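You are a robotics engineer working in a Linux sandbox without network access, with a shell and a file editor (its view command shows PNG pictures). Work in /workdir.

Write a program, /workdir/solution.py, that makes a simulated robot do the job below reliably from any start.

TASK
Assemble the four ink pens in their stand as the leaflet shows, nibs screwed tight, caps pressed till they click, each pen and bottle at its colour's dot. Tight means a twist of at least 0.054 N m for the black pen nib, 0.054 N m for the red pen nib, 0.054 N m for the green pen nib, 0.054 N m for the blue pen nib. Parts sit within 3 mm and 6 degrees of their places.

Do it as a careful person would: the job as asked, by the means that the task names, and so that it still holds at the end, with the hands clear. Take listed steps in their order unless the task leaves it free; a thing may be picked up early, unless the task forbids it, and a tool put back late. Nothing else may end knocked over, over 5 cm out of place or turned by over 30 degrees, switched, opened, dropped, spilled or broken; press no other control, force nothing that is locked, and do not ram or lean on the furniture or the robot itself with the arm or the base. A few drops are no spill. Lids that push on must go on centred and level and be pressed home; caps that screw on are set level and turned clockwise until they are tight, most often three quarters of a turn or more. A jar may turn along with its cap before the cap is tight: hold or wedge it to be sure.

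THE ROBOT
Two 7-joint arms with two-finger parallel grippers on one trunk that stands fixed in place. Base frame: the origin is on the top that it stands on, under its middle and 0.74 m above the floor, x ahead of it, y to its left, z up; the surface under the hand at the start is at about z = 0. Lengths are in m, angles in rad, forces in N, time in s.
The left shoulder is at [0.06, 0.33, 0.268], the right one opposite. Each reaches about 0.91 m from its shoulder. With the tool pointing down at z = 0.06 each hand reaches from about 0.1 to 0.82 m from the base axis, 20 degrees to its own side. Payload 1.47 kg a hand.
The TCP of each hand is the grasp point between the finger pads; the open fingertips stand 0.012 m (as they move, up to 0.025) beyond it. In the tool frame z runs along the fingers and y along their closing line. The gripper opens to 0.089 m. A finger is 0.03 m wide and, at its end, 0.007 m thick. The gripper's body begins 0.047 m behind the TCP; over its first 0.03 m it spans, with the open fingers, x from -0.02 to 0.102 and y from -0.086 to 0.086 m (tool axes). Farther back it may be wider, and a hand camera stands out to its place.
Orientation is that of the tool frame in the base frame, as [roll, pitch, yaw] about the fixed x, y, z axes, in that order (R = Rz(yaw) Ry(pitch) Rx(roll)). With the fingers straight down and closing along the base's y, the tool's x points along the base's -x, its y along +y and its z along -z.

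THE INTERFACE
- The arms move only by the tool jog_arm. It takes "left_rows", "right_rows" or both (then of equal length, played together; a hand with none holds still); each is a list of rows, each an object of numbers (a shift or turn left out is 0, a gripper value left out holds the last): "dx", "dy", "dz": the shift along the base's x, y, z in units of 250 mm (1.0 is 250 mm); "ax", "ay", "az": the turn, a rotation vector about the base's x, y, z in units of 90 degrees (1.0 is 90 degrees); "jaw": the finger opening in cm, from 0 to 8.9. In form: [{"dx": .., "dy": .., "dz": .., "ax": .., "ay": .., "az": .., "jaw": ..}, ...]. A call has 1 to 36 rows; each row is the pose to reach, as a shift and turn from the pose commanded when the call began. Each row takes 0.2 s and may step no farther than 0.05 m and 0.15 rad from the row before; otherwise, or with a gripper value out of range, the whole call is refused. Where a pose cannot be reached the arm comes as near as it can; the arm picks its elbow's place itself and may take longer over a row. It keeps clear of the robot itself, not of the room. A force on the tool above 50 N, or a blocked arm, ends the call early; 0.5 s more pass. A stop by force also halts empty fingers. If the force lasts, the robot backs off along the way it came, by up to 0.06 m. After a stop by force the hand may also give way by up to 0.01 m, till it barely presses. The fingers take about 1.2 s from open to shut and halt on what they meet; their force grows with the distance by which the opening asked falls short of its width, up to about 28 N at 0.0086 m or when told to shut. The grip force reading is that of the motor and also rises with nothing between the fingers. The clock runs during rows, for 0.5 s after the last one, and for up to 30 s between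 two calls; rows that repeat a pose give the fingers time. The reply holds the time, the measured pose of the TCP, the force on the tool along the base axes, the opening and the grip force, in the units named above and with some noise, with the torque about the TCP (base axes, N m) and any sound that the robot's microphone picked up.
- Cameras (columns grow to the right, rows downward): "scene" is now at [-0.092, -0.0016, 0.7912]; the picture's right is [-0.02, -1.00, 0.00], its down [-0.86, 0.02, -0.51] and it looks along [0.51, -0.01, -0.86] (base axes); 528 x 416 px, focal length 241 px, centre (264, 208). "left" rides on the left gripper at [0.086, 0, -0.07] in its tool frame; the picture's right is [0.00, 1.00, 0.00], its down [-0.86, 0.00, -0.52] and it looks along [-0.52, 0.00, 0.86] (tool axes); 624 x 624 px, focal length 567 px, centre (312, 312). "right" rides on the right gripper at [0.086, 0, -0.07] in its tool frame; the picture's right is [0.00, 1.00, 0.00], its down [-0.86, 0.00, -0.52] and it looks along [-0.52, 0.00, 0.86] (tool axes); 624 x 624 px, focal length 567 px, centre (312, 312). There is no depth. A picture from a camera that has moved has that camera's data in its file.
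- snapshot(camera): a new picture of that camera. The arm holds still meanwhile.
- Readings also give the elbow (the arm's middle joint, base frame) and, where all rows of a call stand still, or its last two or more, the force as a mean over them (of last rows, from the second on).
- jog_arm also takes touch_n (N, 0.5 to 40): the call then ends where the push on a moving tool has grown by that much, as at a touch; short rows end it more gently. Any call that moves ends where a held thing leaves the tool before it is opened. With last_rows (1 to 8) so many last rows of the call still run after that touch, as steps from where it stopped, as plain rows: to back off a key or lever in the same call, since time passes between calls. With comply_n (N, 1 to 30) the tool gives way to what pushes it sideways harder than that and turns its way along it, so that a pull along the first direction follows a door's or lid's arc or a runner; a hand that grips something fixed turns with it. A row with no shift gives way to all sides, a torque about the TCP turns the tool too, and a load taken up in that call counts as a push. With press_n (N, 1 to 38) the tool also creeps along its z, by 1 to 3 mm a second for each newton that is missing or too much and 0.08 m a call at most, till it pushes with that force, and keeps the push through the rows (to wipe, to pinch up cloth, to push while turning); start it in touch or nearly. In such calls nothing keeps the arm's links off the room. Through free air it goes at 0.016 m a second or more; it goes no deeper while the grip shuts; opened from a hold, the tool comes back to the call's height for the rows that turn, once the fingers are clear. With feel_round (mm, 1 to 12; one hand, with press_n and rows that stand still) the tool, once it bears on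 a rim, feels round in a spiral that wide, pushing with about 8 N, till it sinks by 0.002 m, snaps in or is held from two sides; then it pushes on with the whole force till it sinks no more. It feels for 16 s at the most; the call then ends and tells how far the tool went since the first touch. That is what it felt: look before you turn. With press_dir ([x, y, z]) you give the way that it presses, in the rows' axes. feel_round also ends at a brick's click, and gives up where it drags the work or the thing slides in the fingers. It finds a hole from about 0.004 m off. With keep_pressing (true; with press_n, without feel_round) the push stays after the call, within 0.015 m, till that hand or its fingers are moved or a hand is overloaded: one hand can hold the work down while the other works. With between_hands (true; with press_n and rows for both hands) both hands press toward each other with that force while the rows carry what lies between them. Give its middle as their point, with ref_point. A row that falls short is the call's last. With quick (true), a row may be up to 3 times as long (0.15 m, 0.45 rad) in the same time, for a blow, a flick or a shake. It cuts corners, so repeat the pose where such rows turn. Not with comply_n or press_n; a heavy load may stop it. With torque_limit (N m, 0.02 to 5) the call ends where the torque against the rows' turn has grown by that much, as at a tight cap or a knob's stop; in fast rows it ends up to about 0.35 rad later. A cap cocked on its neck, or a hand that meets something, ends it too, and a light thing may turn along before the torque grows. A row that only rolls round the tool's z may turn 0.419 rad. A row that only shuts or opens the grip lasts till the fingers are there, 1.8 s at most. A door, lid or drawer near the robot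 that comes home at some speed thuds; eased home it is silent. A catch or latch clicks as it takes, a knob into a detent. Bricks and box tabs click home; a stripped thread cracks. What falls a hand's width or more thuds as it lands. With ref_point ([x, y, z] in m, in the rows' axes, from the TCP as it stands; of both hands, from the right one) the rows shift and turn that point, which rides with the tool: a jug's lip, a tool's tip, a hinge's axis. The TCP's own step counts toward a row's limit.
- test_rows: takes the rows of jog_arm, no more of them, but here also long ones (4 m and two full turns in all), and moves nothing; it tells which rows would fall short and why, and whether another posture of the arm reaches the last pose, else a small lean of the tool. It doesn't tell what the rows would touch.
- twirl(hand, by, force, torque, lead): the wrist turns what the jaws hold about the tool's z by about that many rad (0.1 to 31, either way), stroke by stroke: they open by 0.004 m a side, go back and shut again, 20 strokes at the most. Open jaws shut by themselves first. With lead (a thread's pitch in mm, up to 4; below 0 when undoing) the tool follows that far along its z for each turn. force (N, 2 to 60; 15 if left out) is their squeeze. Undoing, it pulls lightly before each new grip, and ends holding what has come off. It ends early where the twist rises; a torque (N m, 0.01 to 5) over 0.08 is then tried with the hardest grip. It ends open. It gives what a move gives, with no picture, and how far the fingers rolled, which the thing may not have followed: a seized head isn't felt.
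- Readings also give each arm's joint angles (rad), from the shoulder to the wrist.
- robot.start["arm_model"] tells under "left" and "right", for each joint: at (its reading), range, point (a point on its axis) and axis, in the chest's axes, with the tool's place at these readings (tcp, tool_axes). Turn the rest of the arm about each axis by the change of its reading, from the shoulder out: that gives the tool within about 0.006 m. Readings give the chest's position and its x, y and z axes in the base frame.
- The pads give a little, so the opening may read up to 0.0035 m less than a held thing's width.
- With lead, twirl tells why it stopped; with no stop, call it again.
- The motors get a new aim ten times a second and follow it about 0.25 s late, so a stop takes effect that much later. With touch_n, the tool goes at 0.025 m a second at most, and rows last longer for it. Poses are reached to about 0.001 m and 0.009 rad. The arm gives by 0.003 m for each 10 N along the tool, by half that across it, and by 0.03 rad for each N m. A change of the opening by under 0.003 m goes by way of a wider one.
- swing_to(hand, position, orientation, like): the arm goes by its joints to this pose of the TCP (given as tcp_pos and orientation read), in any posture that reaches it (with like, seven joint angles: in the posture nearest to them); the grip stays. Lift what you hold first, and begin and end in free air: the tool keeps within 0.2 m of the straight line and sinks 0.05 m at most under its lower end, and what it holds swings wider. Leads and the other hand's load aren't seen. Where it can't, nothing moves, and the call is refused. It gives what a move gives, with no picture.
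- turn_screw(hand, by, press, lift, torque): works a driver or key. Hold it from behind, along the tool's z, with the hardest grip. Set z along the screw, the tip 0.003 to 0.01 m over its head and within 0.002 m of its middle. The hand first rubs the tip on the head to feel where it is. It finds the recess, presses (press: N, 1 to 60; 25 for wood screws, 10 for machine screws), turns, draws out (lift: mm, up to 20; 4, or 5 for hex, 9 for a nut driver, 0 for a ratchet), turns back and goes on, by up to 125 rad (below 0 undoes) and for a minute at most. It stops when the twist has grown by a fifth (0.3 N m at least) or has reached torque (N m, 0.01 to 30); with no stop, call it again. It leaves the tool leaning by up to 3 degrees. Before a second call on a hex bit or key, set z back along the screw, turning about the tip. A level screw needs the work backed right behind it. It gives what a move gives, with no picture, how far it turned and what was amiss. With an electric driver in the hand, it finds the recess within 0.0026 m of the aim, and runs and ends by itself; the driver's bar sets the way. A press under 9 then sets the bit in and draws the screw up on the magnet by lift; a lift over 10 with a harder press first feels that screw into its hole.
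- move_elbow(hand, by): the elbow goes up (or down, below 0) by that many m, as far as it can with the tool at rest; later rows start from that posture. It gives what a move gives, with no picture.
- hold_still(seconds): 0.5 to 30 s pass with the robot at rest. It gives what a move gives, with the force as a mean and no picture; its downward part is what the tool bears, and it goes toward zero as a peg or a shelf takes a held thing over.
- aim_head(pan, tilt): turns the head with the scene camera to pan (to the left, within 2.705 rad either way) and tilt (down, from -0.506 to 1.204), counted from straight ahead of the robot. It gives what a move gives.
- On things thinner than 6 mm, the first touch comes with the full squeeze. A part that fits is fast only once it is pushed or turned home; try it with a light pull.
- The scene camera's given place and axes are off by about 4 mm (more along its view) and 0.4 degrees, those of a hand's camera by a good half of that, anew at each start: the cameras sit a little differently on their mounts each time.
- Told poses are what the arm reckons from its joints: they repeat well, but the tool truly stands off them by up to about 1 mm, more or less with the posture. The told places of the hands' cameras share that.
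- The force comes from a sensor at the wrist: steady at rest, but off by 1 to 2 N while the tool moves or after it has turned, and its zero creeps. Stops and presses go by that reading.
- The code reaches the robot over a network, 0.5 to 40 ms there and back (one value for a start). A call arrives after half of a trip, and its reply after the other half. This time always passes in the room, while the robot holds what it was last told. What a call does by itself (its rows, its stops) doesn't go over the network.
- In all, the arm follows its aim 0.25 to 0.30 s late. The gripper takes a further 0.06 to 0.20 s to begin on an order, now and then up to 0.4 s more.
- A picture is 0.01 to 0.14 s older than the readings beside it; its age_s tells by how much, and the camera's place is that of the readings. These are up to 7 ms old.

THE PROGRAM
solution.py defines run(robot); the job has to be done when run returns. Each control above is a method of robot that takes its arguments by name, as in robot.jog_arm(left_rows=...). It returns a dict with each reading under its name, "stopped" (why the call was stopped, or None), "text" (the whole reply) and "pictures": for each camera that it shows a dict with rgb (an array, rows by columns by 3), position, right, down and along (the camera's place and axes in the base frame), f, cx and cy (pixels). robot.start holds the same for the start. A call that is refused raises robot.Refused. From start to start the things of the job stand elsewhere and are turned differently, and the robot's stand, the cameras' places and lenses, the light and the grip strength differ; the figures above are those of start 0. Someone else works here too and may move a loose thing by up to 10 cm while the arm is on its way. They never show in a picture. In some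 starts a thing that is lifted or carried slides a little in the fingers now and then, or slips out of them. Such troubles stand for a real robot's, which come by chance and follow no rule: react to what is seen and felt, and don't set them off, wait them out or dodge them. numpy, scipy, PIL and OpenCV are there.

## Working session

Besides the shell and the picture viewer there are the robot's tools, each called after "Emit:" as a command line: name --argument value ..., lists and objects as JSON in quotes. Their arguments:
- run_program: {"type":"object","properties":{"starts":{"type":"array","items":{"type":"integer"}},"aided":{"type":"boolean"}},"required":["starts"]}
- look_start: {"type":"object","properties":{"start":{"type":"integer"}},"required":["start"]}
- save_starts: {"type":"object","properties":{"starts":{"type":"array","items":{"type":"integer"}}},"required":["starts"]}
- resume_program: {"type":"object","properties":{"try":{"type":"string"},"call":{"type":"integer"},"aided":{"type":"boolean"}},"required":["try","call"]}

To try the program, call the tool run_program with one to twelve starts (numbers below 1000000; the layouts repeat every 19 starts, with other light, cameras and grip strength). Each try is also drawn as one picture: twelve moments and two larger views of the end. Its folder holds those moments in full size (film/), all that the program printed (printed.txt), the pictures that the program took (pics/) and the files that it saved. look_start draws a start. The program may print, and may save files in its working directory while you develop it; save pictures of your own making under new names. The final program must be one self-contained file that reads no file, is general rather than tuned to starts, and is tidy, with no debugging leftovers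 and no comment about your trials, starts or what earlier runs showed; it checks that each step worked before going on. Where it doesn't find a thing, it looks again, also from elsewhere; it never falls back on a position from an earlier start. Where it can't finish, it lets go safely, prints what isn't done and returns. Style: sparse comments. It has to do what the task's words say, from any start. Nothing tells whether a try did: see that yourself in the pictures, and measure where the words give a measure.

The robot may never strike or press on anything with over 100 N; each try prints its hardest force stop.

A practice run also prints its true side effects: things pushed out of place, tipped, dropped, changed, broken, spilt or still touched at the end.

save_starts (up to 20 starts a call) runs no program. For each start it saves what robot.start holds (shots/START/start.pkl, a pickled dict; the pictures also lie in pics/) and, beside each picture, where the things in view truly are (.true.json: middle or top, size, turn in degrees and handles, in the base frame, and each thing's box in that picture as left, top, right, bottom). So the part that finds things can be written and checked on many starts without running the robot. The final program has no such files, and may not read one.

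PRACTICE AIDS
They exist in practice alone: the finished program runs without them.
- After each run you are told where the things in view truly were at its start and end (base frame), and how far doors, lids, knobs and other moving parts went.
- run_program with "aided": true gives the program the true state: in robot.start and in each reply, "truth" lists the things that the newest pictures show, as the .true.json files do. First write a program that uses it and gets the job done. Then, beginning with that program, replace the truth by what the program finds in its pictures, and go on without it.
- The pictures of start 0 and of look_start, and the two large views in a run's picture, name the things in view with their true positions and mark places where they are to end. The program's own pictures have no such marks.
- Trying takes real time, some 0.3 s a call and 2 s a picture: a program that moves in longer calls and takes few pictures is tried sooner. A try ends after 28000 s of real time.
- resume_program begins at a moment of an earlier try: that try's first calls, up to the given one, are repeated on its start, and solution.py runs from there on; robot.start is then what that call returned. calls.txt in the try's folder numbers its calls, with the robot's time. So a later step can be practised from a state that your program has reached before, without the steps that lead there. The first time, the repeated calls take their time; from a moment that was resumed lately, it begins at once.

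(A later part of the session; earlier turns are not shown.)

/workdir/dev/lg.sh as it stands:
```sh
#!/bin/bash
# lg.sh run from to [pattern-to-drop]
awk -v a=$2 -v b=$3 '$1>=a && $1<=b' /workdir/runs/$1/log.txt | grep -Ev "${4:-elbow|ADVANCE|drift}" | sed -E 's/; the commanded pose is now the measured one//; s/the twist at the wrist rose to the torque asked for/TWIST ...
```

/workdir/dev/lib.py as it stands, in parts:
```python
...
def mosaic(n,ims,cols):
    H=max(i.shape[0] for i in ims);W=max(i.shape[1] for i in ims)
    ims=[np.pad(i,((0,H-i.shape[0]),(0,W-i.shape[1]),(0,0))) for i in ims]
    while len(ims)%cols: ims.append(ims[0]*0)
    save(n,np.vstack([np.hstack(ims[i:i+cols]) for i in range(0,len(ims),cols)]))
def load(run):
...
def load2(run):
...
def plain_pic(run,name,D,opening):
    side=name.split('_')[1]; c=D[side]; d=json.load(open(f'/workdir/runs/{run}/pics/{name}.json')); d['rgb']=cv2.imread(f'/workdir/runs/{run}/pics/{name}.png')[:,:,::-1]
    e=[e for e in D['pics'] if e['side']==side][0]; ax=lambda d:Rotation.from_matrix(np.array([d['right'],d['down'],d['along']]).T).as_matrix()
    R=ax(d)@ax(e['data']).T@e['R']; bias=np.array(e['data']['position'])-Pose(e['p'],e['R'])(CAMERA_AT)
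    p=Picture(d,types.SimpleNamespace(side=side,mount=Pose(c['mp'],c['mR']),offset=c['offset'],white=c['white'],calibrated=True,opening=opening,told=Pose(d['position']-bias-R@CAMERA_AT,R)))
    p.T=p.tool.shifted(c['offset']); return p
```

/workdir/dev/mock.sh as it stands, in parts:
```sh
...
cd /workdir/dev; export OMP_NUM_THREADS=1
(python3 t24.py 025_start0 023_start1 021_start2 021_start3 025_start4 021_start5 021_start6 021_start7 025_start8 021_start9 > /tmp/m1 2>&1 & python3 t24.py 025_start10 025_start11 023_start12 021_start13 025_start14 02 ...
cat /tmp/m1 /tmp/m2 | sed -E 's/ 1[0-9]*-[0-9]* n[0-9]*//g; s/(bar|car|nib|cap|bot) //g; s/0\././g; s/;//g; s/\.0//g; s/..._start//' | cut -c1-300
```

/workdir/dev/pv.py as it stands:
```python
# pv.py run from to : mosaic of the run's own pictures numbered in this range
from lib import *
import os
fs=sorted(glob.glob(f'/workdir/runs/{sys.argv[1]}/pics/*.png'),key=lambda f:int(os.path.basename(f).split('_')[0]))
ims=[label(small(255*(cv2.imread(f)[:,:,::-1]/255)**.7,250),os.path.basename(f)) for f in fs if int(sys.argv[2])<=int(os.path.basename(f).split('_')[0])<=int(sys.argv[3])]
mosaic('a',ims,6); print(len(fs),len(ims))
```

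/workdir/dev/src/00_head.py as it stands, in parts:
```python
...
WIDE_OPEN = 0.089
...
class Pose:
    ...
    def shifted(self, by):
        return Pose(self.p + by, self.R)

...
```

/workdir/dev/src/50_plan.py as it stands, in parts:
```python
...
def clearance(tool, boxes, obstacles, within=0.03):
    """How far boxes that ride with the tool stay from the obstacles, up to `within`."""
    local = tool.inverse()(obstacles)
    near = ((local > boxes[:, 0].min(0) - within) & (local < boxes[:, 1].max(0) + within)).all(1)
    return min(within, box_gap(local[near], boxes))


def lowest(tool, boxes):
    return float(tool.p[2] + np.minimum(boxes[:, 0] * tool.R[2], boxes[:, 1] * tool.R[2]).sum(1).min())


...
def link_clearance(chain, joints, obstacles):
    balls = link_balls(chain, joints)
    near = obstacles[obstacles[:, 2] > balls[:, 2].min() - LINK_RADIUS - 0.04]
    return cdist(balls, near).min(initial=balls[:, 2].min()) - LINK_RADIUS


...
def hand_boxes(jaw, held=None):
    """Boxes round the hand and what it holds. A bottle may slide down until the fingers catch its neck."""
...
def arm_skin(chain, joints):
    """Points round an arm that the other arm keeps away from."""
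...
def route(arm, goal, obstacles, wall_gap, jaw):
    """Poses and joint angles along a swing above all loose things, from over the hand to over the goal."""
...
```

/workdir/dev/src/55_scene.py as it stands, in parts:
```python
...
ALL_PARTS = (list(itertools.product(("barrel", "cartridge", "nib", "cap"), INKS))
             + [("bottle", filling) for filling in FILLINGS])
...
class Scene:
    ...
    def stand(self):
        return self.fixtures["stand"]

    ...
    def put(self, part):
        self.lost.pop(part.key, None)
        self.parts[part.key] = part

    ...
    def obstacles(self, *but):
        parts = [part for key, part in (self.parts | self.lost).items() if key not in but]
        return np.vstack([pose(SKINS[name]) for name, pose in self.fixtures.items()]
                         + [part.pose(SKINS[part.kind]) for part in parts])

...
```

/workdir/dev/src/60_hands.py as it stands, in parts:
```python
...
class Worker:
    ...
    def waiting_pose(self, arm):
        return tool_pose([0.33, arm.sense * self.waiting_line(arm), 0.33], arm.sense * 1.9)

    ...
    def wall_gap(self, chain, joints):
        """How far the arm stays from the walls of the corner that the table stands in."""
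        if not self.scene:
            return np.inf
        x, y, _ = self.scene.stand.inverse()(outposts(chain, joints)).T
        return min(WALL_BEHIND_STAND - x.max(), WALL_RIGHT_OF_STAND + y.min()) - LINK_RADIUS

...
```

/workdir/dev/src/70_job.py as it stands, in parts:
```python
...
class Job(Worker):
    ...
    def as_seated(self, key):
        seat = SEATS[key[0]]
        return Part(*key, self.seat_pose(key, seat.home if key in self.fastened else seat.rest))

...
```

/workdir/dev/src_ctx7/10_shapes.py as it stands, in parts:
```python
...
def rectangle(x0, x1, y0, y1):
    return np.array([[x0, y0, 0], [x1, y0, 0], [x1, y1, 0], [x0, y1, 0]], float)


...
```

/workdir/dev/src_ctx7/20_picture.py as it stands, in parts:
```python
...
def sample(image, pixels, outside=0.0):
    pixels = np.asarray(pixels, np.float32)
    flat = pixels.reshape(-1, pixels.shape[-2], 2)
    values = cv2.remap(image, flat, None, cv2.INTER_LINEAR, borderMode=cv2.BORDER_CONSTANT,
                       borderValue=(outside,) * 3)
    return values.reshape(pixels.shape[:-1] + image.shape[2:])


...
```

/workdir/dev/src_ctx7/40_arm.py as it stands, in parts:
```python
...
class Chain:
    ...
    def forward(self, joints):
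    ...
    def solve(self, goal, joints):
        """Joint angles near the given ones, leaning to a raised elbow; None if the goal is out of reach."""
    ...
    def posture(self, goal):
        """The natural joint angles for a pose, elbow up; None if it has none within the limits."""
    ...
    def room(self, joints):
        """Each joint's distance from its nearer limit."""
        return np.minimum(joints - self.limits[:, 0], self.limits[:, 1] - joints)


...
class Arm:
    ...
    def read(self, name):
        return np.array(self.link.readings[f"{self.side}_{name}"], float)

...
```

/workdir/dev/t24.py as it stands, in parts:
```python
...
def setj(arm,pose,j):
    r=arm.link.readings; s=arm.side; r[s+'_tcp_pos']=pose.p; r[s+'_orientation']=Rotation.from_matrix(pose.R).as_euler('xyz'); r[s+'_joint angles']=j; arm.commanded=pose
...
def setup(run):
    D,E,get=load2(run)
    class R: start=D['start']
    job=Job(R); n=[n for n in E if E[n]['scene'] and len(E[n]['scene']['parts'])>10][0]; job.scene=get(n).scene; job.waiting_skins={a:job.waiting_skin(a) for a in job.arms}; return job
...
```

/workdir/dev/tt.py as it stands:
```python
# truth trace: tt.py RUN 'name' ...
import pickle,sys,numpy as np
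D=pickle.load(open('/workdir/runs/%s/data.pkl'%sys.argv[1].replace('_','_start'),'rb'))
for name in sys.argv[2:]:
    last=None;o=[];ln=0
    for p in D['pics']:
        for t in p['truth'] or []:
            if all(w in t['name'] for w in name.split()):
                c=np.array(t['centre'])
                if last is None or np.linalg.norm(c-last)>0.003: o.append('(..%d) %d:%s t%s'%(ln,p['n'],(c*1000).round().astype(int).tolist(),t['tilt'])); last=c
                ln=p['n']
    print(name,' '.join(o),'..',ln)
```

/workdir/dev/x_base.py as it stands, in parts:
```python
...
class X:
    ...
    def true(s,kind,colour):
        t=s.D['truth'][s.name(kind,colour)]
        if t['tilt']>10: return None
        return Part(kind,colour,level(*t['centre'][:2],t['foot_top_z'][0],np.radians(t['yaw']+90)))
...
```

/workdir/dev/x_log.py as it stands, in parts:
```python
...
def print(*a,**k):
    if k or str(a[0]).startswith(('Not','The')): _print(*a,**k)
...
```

```bash
cd /workdir/dev; ls ../runs/029_start52; awk '$1>=340' ../runs/029_start52/log.txt | grep -v "spotted\|ADVANCE" | head -24 | cut -c1-190; python3 - <<'E'
import re
s=open('tr.py').read(); print(s)
E
```

```text
log.txt
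pics
printed.txt
solution.py
 340  501.3 TROUBLE (nib black) it does not go in as it was held
 354  519.8  FETCH black-nib@[432.1 -20.1   7. ] t108 true [ 0.92 -0.88 -0.04] 108 54.000 -33.468
 354  519.8  plans seating_grasps (1.796 right -0.584 0.524) 0.025
 358  527.0   confirm black-nib@[432.1 -20.1   7. ] t108 [ 0.24  0.02 -0.06] 0.870 0.935
 361  533.7  shut 14.800 [11.48  0.02 26.06] [ 0.   0.1 -0.1]
 368  544.9   true in hand [-0.77  0.06 -0.04] tilt 1
 368  544.9  in hand [-0.3  -0.06 -0.14] -0.002 0.982 0.982 12
 368  544.9  drift [-0.08  0.15 -0.14] 1.000
 370  548.4  lowered 91.409 91.615 [ 0.1  0.  -0.1]
 373  552.5   seated? black-nib@[305.8  -1.5 110.3] t0 [0. 0. 0.] [   0.    0. 1000.] 0.000 0.000 1
 373  552.5   BARRED the right arm has no clear way [249.81   2.55 216.74] [ 0.39 -0.03 -0.92]
 373  552.5   BARRED the right arm has no clear way [255.8   24.05 216.74] [ 0.35 -0.18 -0.92]
 373  552.5   BARRED the right arm has no clear way [252.66 -19.59 216.74] [ 0.37  0.13 -0.92]
 373  552.5   BARRED the right arm has no clear way [269.69  41.52 216.74] [ 0.25 -0.3  -0.92]
 373  552.5   BARRED the right arm has no clear way [300.29  54.42 216.74] [ 0.04 -0.39 -0.92]
 373  552.5   BARRED the right arm has no clear way [342.07  41.45 216.74] [-0.25 -0.3  -0.92]
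 373  552.5   BARRED the right arm has no clear way [361.88   2.44 216.74] [-0.39 -0.03 -0.92]
 373  552.5   BARRED the right arm has no clear way [193.02   6.63 257.46] [ 0.39 -0.03 -0.92]
 373  552.5   BARRED the right arm has no clear way [205.08  49.93 257.46] [ 0.35 -0.18 -0.92]
 373  552.5   BARRED the right arm has no clear way [198.76 -37.94 257.46] [ 0.37  0.13 -0.92]
 373  552.5   BARRED the right arm has no clear way [233.06  85.11 257.46] [ 0.25 -0.3  -0.92]
 373  552.5   BARRED the right arm has no clear way [294.66 111.08 257.46] [ 0.04 -0.39 -0.92]
 373  552.5   BARRED the right arm has no clear way [378.79  84.96 257.46] [-0.25 -0.3  -0.92]
 373  552.5   BARRED the right arm has no clear way [418.68   6.41 257.46] [-0.39 -0.03 -0.92]
import sys,re,glob
for f in sorted(glob.glob(f'/workdir/runs/{sys.argv[1]}*/log.txt')):
    print('==',f.split('/')[-2]); cur=None; out=[]
    for l in open(f):
        m=re.match(r' *(\d+) +[\d.]+ +(FORCED|TROUBLE|FAILED) \((\w+ \w+)\) ?(.*)',l)
        if 'Traceback' in l or 'POSTURE' in l or 'MOVED' in l: out.append('\n'+l.strip()[-200:]); cur=None
        if 'BARRED' in l: out.append(' B')
        if not m or 'stopped: forced' in l: continue
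        if m[3]!=cur: out.append(f'\n{m[3]}:'); cur=m[3]
        w=m[4].replace('it ','').replace('the ','').replace('there is ','')[:22] if m[2]=='TROUBLE' else m[2][:4]
        out.append(f' {m[1]} {w};')
    print(''.join(out).strip())
```

```bash
cd /workdir/dev; ls ../runs/029_start52/pics | tail -6; f=$(ls ../runs/029_start52/pics/*.json | tail -1); cat $f; echo; cat $(ls ../runs/029_start52/pics/*.json | tail -2 | head -1); echo; tail -2 ../runs/029_start52/log.txt | cut -c1-200; cat ../runs/029_start52/printed.txt | head; n=$(basename $f | cut -d_ -f1); python3 pv.py 029_start52 $((10#$n-32)) $n; cat t24.py; grep -h "true" /workdir/shots/14/pics/*scene*.true.json | head -0; python3 - <<'E'
import json,glob
for f in glob.glob('/workdir/shots/14/pics/*.true.json'):
    j=json.load(open(f))
    for t in (j if isinstance(j,list) else j['things']):
        if t['name']=='leaflet': print(t)
E
```

```text
402_right.json
402_right.png
412_right.json
412_right.png
418_right.json
418_right.png
{"position": [0.3348, 0.1036, 0.1704], "right": [0.9653, -0.2613, 0.0039], "down": [0.0814, 0.315, 0.9456], "along": [-0.2483, -0.9125, 0.3253], "f": 567.0, "cx": 312.0, "cy": 312.0, "age_s": 0.02}
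{"position": [0.3345, 0.1032, 0.0669], "right": [0.9653, -0.2613, -0.0044], "down": [0.0894, 0.3142, 0.9452], "along": [-0.2456, -0.9127, 0.3266], "f": 567.0, "cx": 312.0, "cy": 312.0, "age_s": 0.034}
 373  552.5   BARRED the right arm has no clear way [ 284.98 -611.73  176.82] [-0.24  0.18 -0.95]
 373  552.5   BARRED the right arm has no clear way [ 249.05 -644.56  176.82] [-0.16  0.26 -0.95]
94 9
# planning mock: no pictures
from lib import *
def setj(arm,pose,j):
    r=arm.link.readings; s=arm.side; r[s+'_tcp_pos']=pose.p; r[s+'_orientation']=Rotation.from_matrix(pose.R).as_euler('xyz'); r[s+'_joint angles']=j; arm.commanded=pose
log=[]
def travel(self,arm,goal,jaw=None):
    t=time.time(); obstacles=np.vstack([self.obstacles(),arm_skin(self.other(arm).chain,self.other(arm).joints)])
    way=route(arm,goal,obstacles,self.wall_gap,jaw or arm.opening); b=hand_boxes(jaw or arm.opening,arm.held)
    lows=[lowest(p,b) for p,_ in way]; log.append((lows[0],min(lows),max(lows),lows[-1],len(way),time.time()-t))
    if jaw: arm.link.readings[arm.side+'_opening']=jaw
    setj(arm,goal,arm.chain.solve(goal,way[-1][1]))
Worker.travel=travel
def mock(job,p):
    plan=job.plan_pick(p,[seating_grasps])
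    if not plan: return 'NOPLAN' if job.plan_pick(p) else 'NOGRASP'
    _,arm,tool,jaw=plan
    job.go(arm,tool.shifted(UP*(max(SAFE_HEIGHT,p.top+.015)-lowest(tool,hand_boxes(jaw)))),jaw)
    setj(arm,tool,arm.chain.solve(tool,arm.joints)); arm.held=gripped(p,tool); job.scene.parts.pop(p.key,None); arm.link.readings[arm.side+'_opening']=p.shape.width
    def seat():
        w=job.seatings(arm,arm.held)
        if not w: return None
        t=w[0][1]; job.go(arm,t.shifted(UP*(SEATS[p.kind].hover*MM-(t@arm.held.pose).p[2]))); return t
    t=job.within_reach(seat); arm.held=None
    if t is None: return 'NOSEAT'
    return '%s%.1f %.0f-%.0f n%d'%(arm.side[0],norm(yaw_and_lean(t)[1]),log[-1][1]*1000,log[-1][2]*1000,log[-1][4])
def setup(run):
    D,E,get=load2(run)
    class R: start=D['start']
    job=Job(R); n=[n for n in E if E[n]['scene'] and len(E[n]['scene']['parts'])>10][0]; job.scene=get(n).scene; job.waiting_skins={a:job.waiting_skin(a) for a in job.arms}; return job
if __name__=='__main__':
  for run in sys.argv[1:]:
    job=setup(run); S=job.scene; o=[]
    for k in ALL_PARTS:
        job.barred=[]
        if k in S.parts: o.append(k[0][:3]+' '+job.within_reach(mock,job,S.parts[k])+' B'*len(job.barred))
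        S.put(job.as_seated(k))
    print(run,'; '.join(o),'maxT %.1f'%max(l[5] for l in log))
{'name': 'leaflet', 'centre': [0.624, -0.094, 0.133], 'size': [0.42, 0.193, 0.265], 'yaw': -92.0, 'tilt': 0, 'foot_top_z': [0.0, 0.265], 'box': [179, 69, 299, 171]}
{'name': 'leaflet', 'centre': [0.624, -0.094, 0.133], 'size': [0.42, 0.193, 0.265], 'yaw': -92.0, 'tilt': 0, 'foot_top_z': [0.0, 0.265], 'box': [433, 255, 624, 624]}
{'name': 'leaflet', 'centre': [0.624, -0.094, 0.133], 'size': [0.42, 0.193, 0.265], 'yaw': -92.0, 'tilt': 0, 'foot_top_z': [0.0, 0.265], 'box': [0, 209, 473, 624]}
```

View /workdir/pics/a.png

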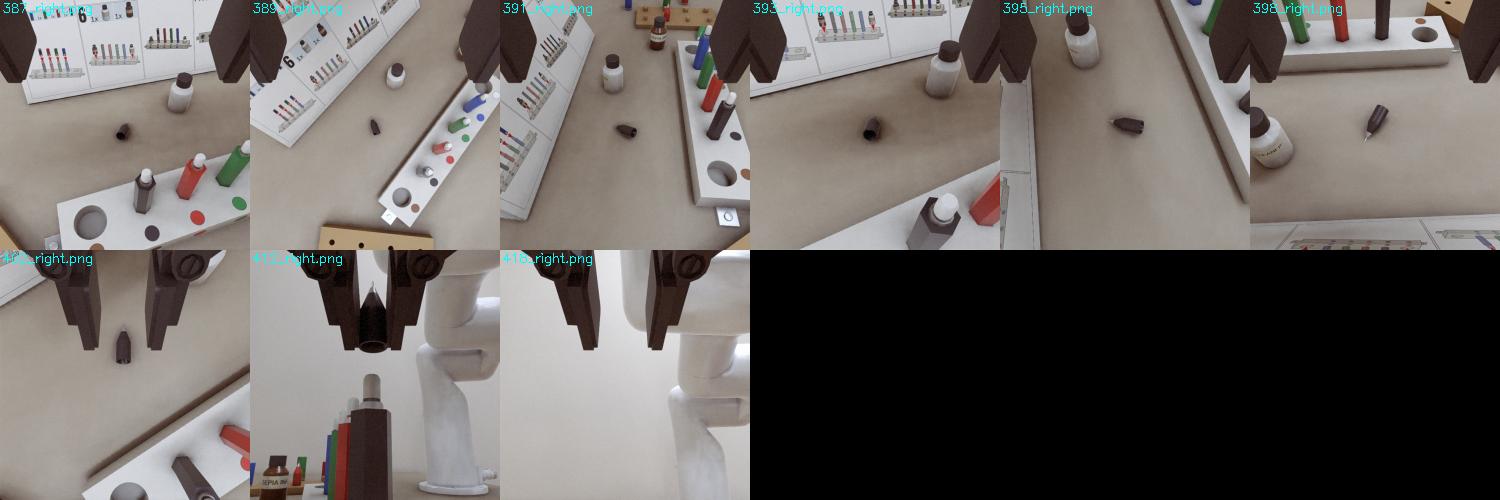

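```bash
cd /workdir/dev; cat > q.py <<'E'
from t24 import *
job=setup('025_start14'); D,E,get=load2('025_start14'); S=job.scene
for k in ALL_PARTS[:9]: S.put(job.as_seated(k))
L,R=job.arms; w=job.waiting_pose(L); setj(L,w,L.chain.posture(w)); L.parked=True
T0=plain_pic('029_start52','412_right',D,.015).T; T=plain_pic('029_start52','418_right',D,.025).T
print(T0.p,T.p,T.axis); j=R.chain.posture(T0); print(j,R.chain.posture(T))
for s in np.linspace(0,1,8): j=R.chain.solve(T0.shifted(s*(T.p-T0.p)),j); print(j, R.chain.room(j).min())
setj(R,T,j); sk=arm_skin(L.chain,L.joints); ob=np.vstack([job.obstacles(),sk])
goal=job.waiting_pose(R); e=R.chain.posture(goal); b=hand_boxes(WIDE_OPEN)
for a in np.linspace(j,e,30)[:12]:
    t=R.chain.forward(a)[0]; print(np.array([lowest(t,b),clearance(t,b,ob),link_clearance(R.chain,a,sk),link_clearance(R.chain,a,job.obstacles()),job.wall_gap(R.chain,a)])*1000)
t=time.time()
try: print(len(route(R,goal,ob,job.wall_gap,WIDE_OPEN)))
except Trouble as e: print(e)
print(time.time()-t)
E
python3 q.py
```

```text
[0.31 0.02 0.14] [0.31 0.02 0.24] [-0.26 -0.94 -0.21]
[ 1.15  1.25 -0.12  0.69 -0.28  2.52 -0.39] [ 1.16  1.18 -0.12  0.55 -0.42  2.72 -0.53]
[ 1.14  1.25 -0.09  0.69 -0.3   2.52 -0.37] 0.24314523158798468
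[ 1.13  1.23 -0.06  0.7  -0.32  2.54 -0.37] 0.24682858591068751
[ 1.12  1.21 -0.04  0.69 -0.34  2.57 -0.38] 0.242602595760047
[ 1.12  1.19 -0.03  0.68 -0.36  2.59 -0.39] 0.2319242415449116
[ 1.12  1.18 -0.03  0.66 -0.38  2.62 -0.4 ] 0.214572173216727
[ 1.12  1.17 -0.02  0.64 -0.4   2.65 -0.42] 0.18972824447503095
[ 1.12  1.16 -0.02  0.61 -0.42  2.69 -0.45] 0.15595599230275153
[ 1.13  1.17 -0.02  0.56 -0.45  2.73 -0.48] 0.11086964527906468
[151.59  30.   -21.65 175.68 378.82]
[160.34  30.    -6.69 174.48 344.93]
[169.63  30.    22.98 172.5  312.97]
[179.39  30.    59.61 155.38 283.19]
[189.59  30.    96.7  132.22 255.79]
[200.18  30.   135.17 116.9  230.97]
[211.08  30.   174.76 109.9  208.9 ]
[222.24  30.   214.51 106.   189.7 ]
[233.6   30.   253.89 103.98 173.5 ]
[245.08  30.   292.57 167.57 160.37]
[252.4   30.   325.03 168.17 150.36]
[256.19  30.   334.83 168.71 143.48]
the right arm has no clear way
1.147538185119629
```

```bash
cd /workdir/dev; for f in ../runs/02[5689]_*/log.txt; do case $f in *029_start52*) continue;; esac; grep -H BARRED $f; done | sed -E 's/.*runs\/([^/]*)\/log.txt: *([0-9]+) .*BARRED ([^[]{0,60}).*/\1 \3/' | sort | uniq -c; W=210 ./lg.sh 029_start54 472 502 'seated|spotted|ADVANCE' | head -24;  W=210 ./lg.sh 029_start54 627 815 'spotted|ADVANCE|plans|drift|in hand' | cut -c1-170
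```

```text
      2 025_start0 swing_to was refused: it found no way there; nothing moved 
      1 025_start0 the right arm fell short 
      1 025_start0 the right arm has no clear way 
      4 025_start10 the left arm cannot get down there 
      2 025_start10 the left arm fell short 
     10 025_start10 the left arm has no clear way 
      1 025_start10 the right arm cannot get down there 
     16 025_start10 the right arm fell short 
     12 025_start10 the right arm has no clear way 
      1 025_start11 the left arm has no clear way 
      3 025_start16 swing_to was refused: it found no way there; nothing moved 
      3 025_start16 the left arm fell short 
      1 025_start17 the left arm fell short 
      1 025_start17 the left arm has no clear way 
    409 025_start17 the right arm has no clear way 
      1 025_start18 swing_to was refused: it found no way there; nothing moved 
      2 025_start18 the left arm has no clear way 
      1 025_start4 swing_to was refused: it found no way there; nothing moved 
      1 025_start4 the left arm has no clear way 
      1 025_start8 the left arm cannot get down there 
      1 026_start20 swing_to was refused: it found no way there; nothing moved 
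      1 026_start20 the right arm was stopped: stopped (right hand): the held th
      1 026_start23 the right arm was stopped: stopped (right hand): the held th
      1 026_start31 the left arm was stopped: stopped in row 11 (left hand): the
      1 028_start104 the left arm has no clear way 
      2 029_start38 swing_to was refused: it found no way there; nothing moved 
      1 029_start38 the left arm fell short 
      6 029_start38 the left arm was stopped: forced 
      2 029_start38 the right arm has no clear way 
      6 029_start38 the right arm was stopped: forced 
      1 029_start42 the left arm was stopped: forced 
      3 029_start42 the right arm was stopped: forced 
      4 029_start46 the left arm was stopped: forced 
      2 029_start46 the right arm was stopped: forced 
      2 029_start48 the left arm was stopped: forced 
      4 029_start48 the right arm was stopped: forced 
      1 029_start49 the left arm has no clear way 
      4 029_start49 the left arm was stopped: forced 
      3 029_start49 the right arm was stopped: forced 
     63 029_start54 swing_to was refused: it found no way there; nothing moved 
      1 029_start54 the left arm cannot get down there 
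      8 029_start54 the left arm fell short 
      2 029_start54 the left arm has no clear way 
      1 029_start54 the left arm was stopped: forced 
      7 029_start54 the right arm cannot get down there 
      5 029_start54 the right arm fell short 
      6 029_start54 the right arm was stopped: forced 
      3 029_start55 the left arm was stopped: forced 
      4 029_start55 the right arm was stopped: forced 
      4 029_start56 the left arm was stopped: forced 
      3 029_start56 the right arm was stopped: forced 
 472 684.0 FORCED (cap red) [ 340.04 -105.9 179.8 ]
 472 684.0 BARRED the right arm was stopped: forced [255.82 42.57 190.75] [ 0. 0.25 -0.97]
 472 684.0 TROUBLE (cap red) the right arm was stopped: forced
 487 699.9 FETCH red-cap@[ 25.7 -69.7 9.9] t90 true [ 0.27 -0.29 0.14] 90 147.00 56.75
 487 699.9 plans seating_grasps (0.68 right -2.15 0.52) (1.16 right 0.99 0.52) 0.03
 488 702.4 BARRED swing_to was refused: it found no way there; nothing moved [ 34.66 -56.08 133.8 ] [-0.27 -0.42 -0.87]
 488 702.4 FETCH red-cap@[ 25.7 -69.7 9.9] t90 true [ 0.27 -0.29 0.14] 90 147.00 56.75
 488 702.4 plans seating_grasps (0.88 right -2.15 0.69) (1.16 right 0.99 0.52) 0.03
 488 702.4 BARRED swing_to was refused: it found no way there; nothing moved [ 34.96 -55.63 133.62] [-0.35 -0.54 -0.77]
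 488 702.4 FETCH red-cap@[ 25.7 -69.7 9.9] t90 true [ 0.27 -0.29 0.14] 90 147.00 56.75
 488 702.4 plans seating_grasps (1.16 right 0.99 0.52) 0.03
 491 710.2 BARRED the right arm fell short [ 34.66 -56.08 133.8 ] [-0.27 -0.42 -0.87]
 491 710.2 FETCH red-cap@[ 25.7 -69.7 9.9] t90 true [ 0.27 -0.29 0.14] 90 147.00 56.75
 491 710.2 plans seating_grasps (1.42 right 0.99 0.69) 0.03
 491 710.2 BARRED swing_to was refused: it found no way there; nothing moved [ 34.96 -55.63 133.62] [-0.35 -0.54 -0.77]
 491 710.2 FETCH red-cap@[ 25.7 -69.7 9.9] t90 true [ 0.27 -0.29 0.14] 90 147.00 56.75
 491 710.2 plans seating_grasps (1.53 right 0.99 0.87) 0.03
 491 710.2 BARRED swing_to was refused: it found no way there; nothing moved [ 32.21 -59.83 132.58] [-0.42 -0.64 -0.64]
 491 710.2 FETCH red-cap@[ 25.7 -69.7 9.9] t90 true [ 0.27 -0.29 0.14] 90 147.00 56.75
 491 710.2 plans seating_grasps (1.74 right 0.99 0.87) 0.03
 491 710.2 BARRED swing_to was refused: it found no way there; nothing moved [ 36.04 -53.98 132.58] [-0.42 -0.64 -0.64]
 491 710.2 FETCH red-cap@[ 25.7 -69.7 9.9] t90 true [ 0.27 -0.29 0.14] 90 147.00 56.75
 491 710.2 plans seating_grasps (1.75 right 0.99 1.04) 0.03
 491 710.2 BARRED swing_to was refused: it found no way there; nothing moved [ 33.56 -57.76 130.69] [-0.47 -0.72 -0.5 ]
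 627 947.7 ! jog_arm ['heard: thud'] None
 627 947.7 FORCED (cap green) [298.41 -79.56 168.34]
 627 947.7 BARRED the right arm was stopped: forced [255.67 -4.96 191.24] [ 0. 0. -1.]
 627 947.7 TROUBLE (cap green) the right arm was stopped: forced
 644 966.2 FETCH green-cap@[ 298.8 -112.6 10.2] t90 true [ 0.19 -0.44 -0.18] 90 -172.00 -82.15
 648 973.5 confirm green-cap@[ 298.8 -112.6 10.2] t90 [ 5.8 0.63 -0.11] 0.30 0.75
 650 976.9 TROUBLE (cap green) the hand met something on its way down
 664 992.3 FETCH green-cap@[ 298.9 -112.7 9.9] t90 true [ 0.05 -0.29 0.12] 90 -172.00 -82.37
 668 999.0 confirm green-cap@[ 298.9 -112.7 9.9] t90 [ 4.66 1.16 -0.07] 0.27 0.47
 668 999.0 TROUBLE (cap green) it is no longer where it was
 682 1014.2 FETCH green-cap@[ 298.9 -112.5 10.1] t90 true [ 0.14 -0.54 -0.08] 90 -172.00 -82.85
 686 1021.5 confirm green-cap@[ 298.9 -112.5 10.1] t90 [ 5.57 1.07 -0.16] 0.25 0.69
 689 1028.5 shut 50.00 [-14.88 -23.17 14.12] [0.6 0.3 1.4]
 694 1046.7 set down green-cap@[370.1 39.9 11. ] t90
 696 1049.2 TROUBLE (cap green) it does not go in as it was held
 712 1068.7 FETCH green-cap@[378.7 30. 10.1] t90 true [ 0.32 0.98 -0.06] 90 -40.00 49.55
 716 1076.7 confirm green-cap@[378.7 30. 10.1] t90 [-0. 0.48 -0.01] 0.87 0.95
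 719 1083.5 shut 19.60 [24.96 -0.09 38.06] [-0.1 -0.1 0.2]
 729 1101.2 lowered 90.38 88 [ 0.2 -0.7 1.9]
 732 1104.5 seated? green-cap@[255.7 -5.4 112. ] t0 [-0.06 0.07 1.14] [ 0.24 -0.01 1000. ] 0.00 0.97 1
 740 1115.8 seated? green-cap@[255.7 -5.4 112. ] t0 [ 0.11 -0.27 2.35] [-11.32 -2.35 999.93] 0.89 0.89 2
 744 1121.5 confirm blue-cap@[ 390.3 -398. 24.1] t0 [ 0.19 1.09 -0.12] 0.84 0.87
 747 1127.4 shut 19.20 [-0.31 0.35 44.35] [ 0.4 -0.3 0.6]
 751 1135.5 FORCED (cap blue) [ 348.12 -157.69 165.92]
 751 1135.5 BARRED the right arm was stopped: forced [255.5 -57. 191.35] [-0. -0. -1.]
 751 1135.5 TROUBLE (cap blue) the right arm was stopped: forced
 770 1156.8 confirm blue-cap@[ 360.1 -176.9 24.3] t0 [-0.17 -0.51 0.06] 0.84 0.92
 773 1162.8 shut 19.20 [-0.04 -0.14 44.85] [-0.3 -0.4 -0.2]
 781 1177.9 lowered 89.65 88 [0. 0. 0.9]
 784 1180.6 seated? blue-cap@[255.5 -57.4 112. ] t0 [ 0.41 -0.16 1.52] [ 0.43 -1.2 1000. ] 0.78 0.88 1
 791 1190.5 seated? black-cap@[256. 98.6 112. ] t0 [0.01 0.13 3.14] [ -8.6 -5.9 999.95] 0.89 0.89 2
 795 1193.9 seated? black-cap@[256. 98.6 112. ] t0 [ 0.14 -0.18 2.45] [ -5.18 -2.84 999.98] 0.87 0.87 2
 795 1193.9 seated? red-nib@[255.8 46.6 110.3] t0 [-0.49 -0.4 0.59] [ -4.77 -7.92 999.96] 0.63 0.93 2
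 795 1193.9 seated? green-cap@[255.7 -5.4 112. ] t0 [-0.37 -0.21 2.78] [-11.36 -1.96 999.93] 0.93 0.94 2
 802 1203.7 seated? green-cap@[255.7 -5.4 112. ] t0 [-0.2 0.21 3. ] [-11.77 4.95 999.92] 0.91 0.90 2
 802 1203.7 TROUBLE (cap green) AUDIT it sits too high or askew
 802 1203.7 seated? green-nib@[255.7 -5.4 110.3] t0 [-0.16 2.12 -0.42] [ -6.39 43.69 999.02] 0.25 0.45 2
 806 1207.9 seated? green-nib@[255.7 -5.4 110.3] t0 [ 1.42 2.11 -0.02] [ 31.34 54.37 998.03] 0.25 0.25 2
 806 1207.9 TROUBLE (nib green) AUDIT it is not in its seat
 806 1207.9 seated? green-cartridge@[255.7 -5.4 66. ] t0 [ 0.25 3.08 -0.52] [ 5.49 71.34 997.44] 0.10 0.51 2
 810 1212.0 seated? green-cartridge@[255.7 -5.4 66. ] t0 [-2.17 0.42 -0.6 ] [-50.71 10.28 998.66] 0.04 0.23 2
 810 1212.0 TROUBLE (cartridge green) AUDIT it is not in its seat
 810 1212.0 seated? green-barrel@[255.7 -5.4 48. ] t0 [-0.46 -0.1 1.03] [ -4.92 -2.81 999.98] 0.77 0.66 2
 810 1212.0 seated? blue-cap@[255.5 -57.4 112. ] t0 [-0.35 0.05 2.92] [-11.99 1.15 999.93] 0.93 0.92 2
 814 1216.3 seated? blue-cap@[255.5 -57.4 112. ] t0 [0.63 0.05 2.15] [ -1.14 1.48 1000. ] 0.91 0.93 2
 814 1216.3 seated? green-cartridge@[255.7 -5.4 66. ] t0 [0. 0. 0.] [ 0. 0. 1000.] 0.00 0.00 0
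```

```bash
cd /workdir/dev; W=170 ./lg.sh 029_start55 521 550 'seated|ADVANCE'; python3 tt.py 029_55 'sepia' | tail -1; W=170 ./lg.sh 029_start49 378 410 'seated|spotted|ADVANCE'; cat > q.py <<'E'
from lib import *
ims=[]
for r in ('029_start38','029_start42','029_start55','029_start56'):
    D,E,get=load2(r); S=get(max(E)).scene; d=json.load(open(f'/workdir/runs/{r}/pics/000_scene.json')); im=cv2.imread(f'/workdir/runs/{r}/pics/000_scene.png')[:,:,::-1].copy()
    g=np.stack(np.meshgrid(np.arange(.6,-.6,-.004),np.arange(.9,-.9,-.004),[-.028],indexing='ij'),-1)[:,:,0]; w=S.stand(g)
    c=(w-d['position'])@np.array([d['right'],d['down'],d['along']]).T; u=np.array([d['cx'],d['cy']])+d['f']*c[...,:2]/np.maximum(c[...,2:],.01)
    o=sample(im,u).copy()
    cv2.rectangle(o,(int((.9-.6)/.004),int(.2/.004)),(int(1.5/.004),int(1/.004)),(255,255,0),1); cv2.rectangle(o,(int((.9-.7)/.004),int(.1/.004)),(int(1.6/.004),int(1.1/.004)),(0,255,255),1); ims.append(o)
mosaic('a',ims,2)
E
python3 q.py
```

```text
 526 725.0 confirm sepia-bottle@[461.7 -56.1 31.9] t0 [ 0.4 0.75 -0.18] 0.70 0.82
 529 731.4 shut 0.00 [ 6.64 -0.37 43.44] [-0.3 0.4 -0.1]
 529 731.4 TROUBLE (bottle sepia) the fingers did not close on it alone
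 538 745.1 spotted sepia-bottle@[397.2 -3.7 31.9] t0 (0.80 1.97) 0.85
 544 750.5 spotted sepia-bottle@[397.5 -3.4 32.1] t0 (0.80 2.69) 0.81
 544 750.5 plans seating_grasps (2.06 right 1.99 0.25) (2.36 right 1.99 0.00) 0.04
 548 756.0 confirm sepia-bottle@[397.5 -3.4 32.1] t0 [ 0.16 -0.23 -0.29] 0.46 0.84
sepia (..0) 4:[462, -56, 32] t0 (..526) 534:[398, -4, 32] t0 (..548) 558:[452, 4, 17] t90 (..574) 590:[430, 11, 17] t90 (..604) 615:[305, 257, 102] t0 (..615) 620:[306, 257, 38] t0 .. 645
 383 545.0 FETCH green-cartridge@[137.2 -55.7 4.4] t90 true [-0.2 0.7 -0.39] 90 -135.00 -45.35
 383 545.0 plans seating_grasps (0.83 right -0.79 0.52) (0.85 right 2.35 0.52) 0.01
 387 550.8 confirm green-cartridge@[137.2 -55.7 4.4] t90 [-0.17 0.15 -0.05] 0.82 1.00
 390 557.2 shut 0.00 [41.12 0.53 53.84] [ 0. 0. -0.1]
 390 557.2 TROUBLE (cartridge green) the fingers did not close on it alone
 408 583.3 FETCH green-cartridge@[96.3 1. 4.2] t90 true [ 0.67 1.03 -0.25] 90 -135.00 -44.59
 408 583.3 plans seating_grasps (1.02 left 2.36 0.52) (1.63 left -0.77 0.52) 0.01
```

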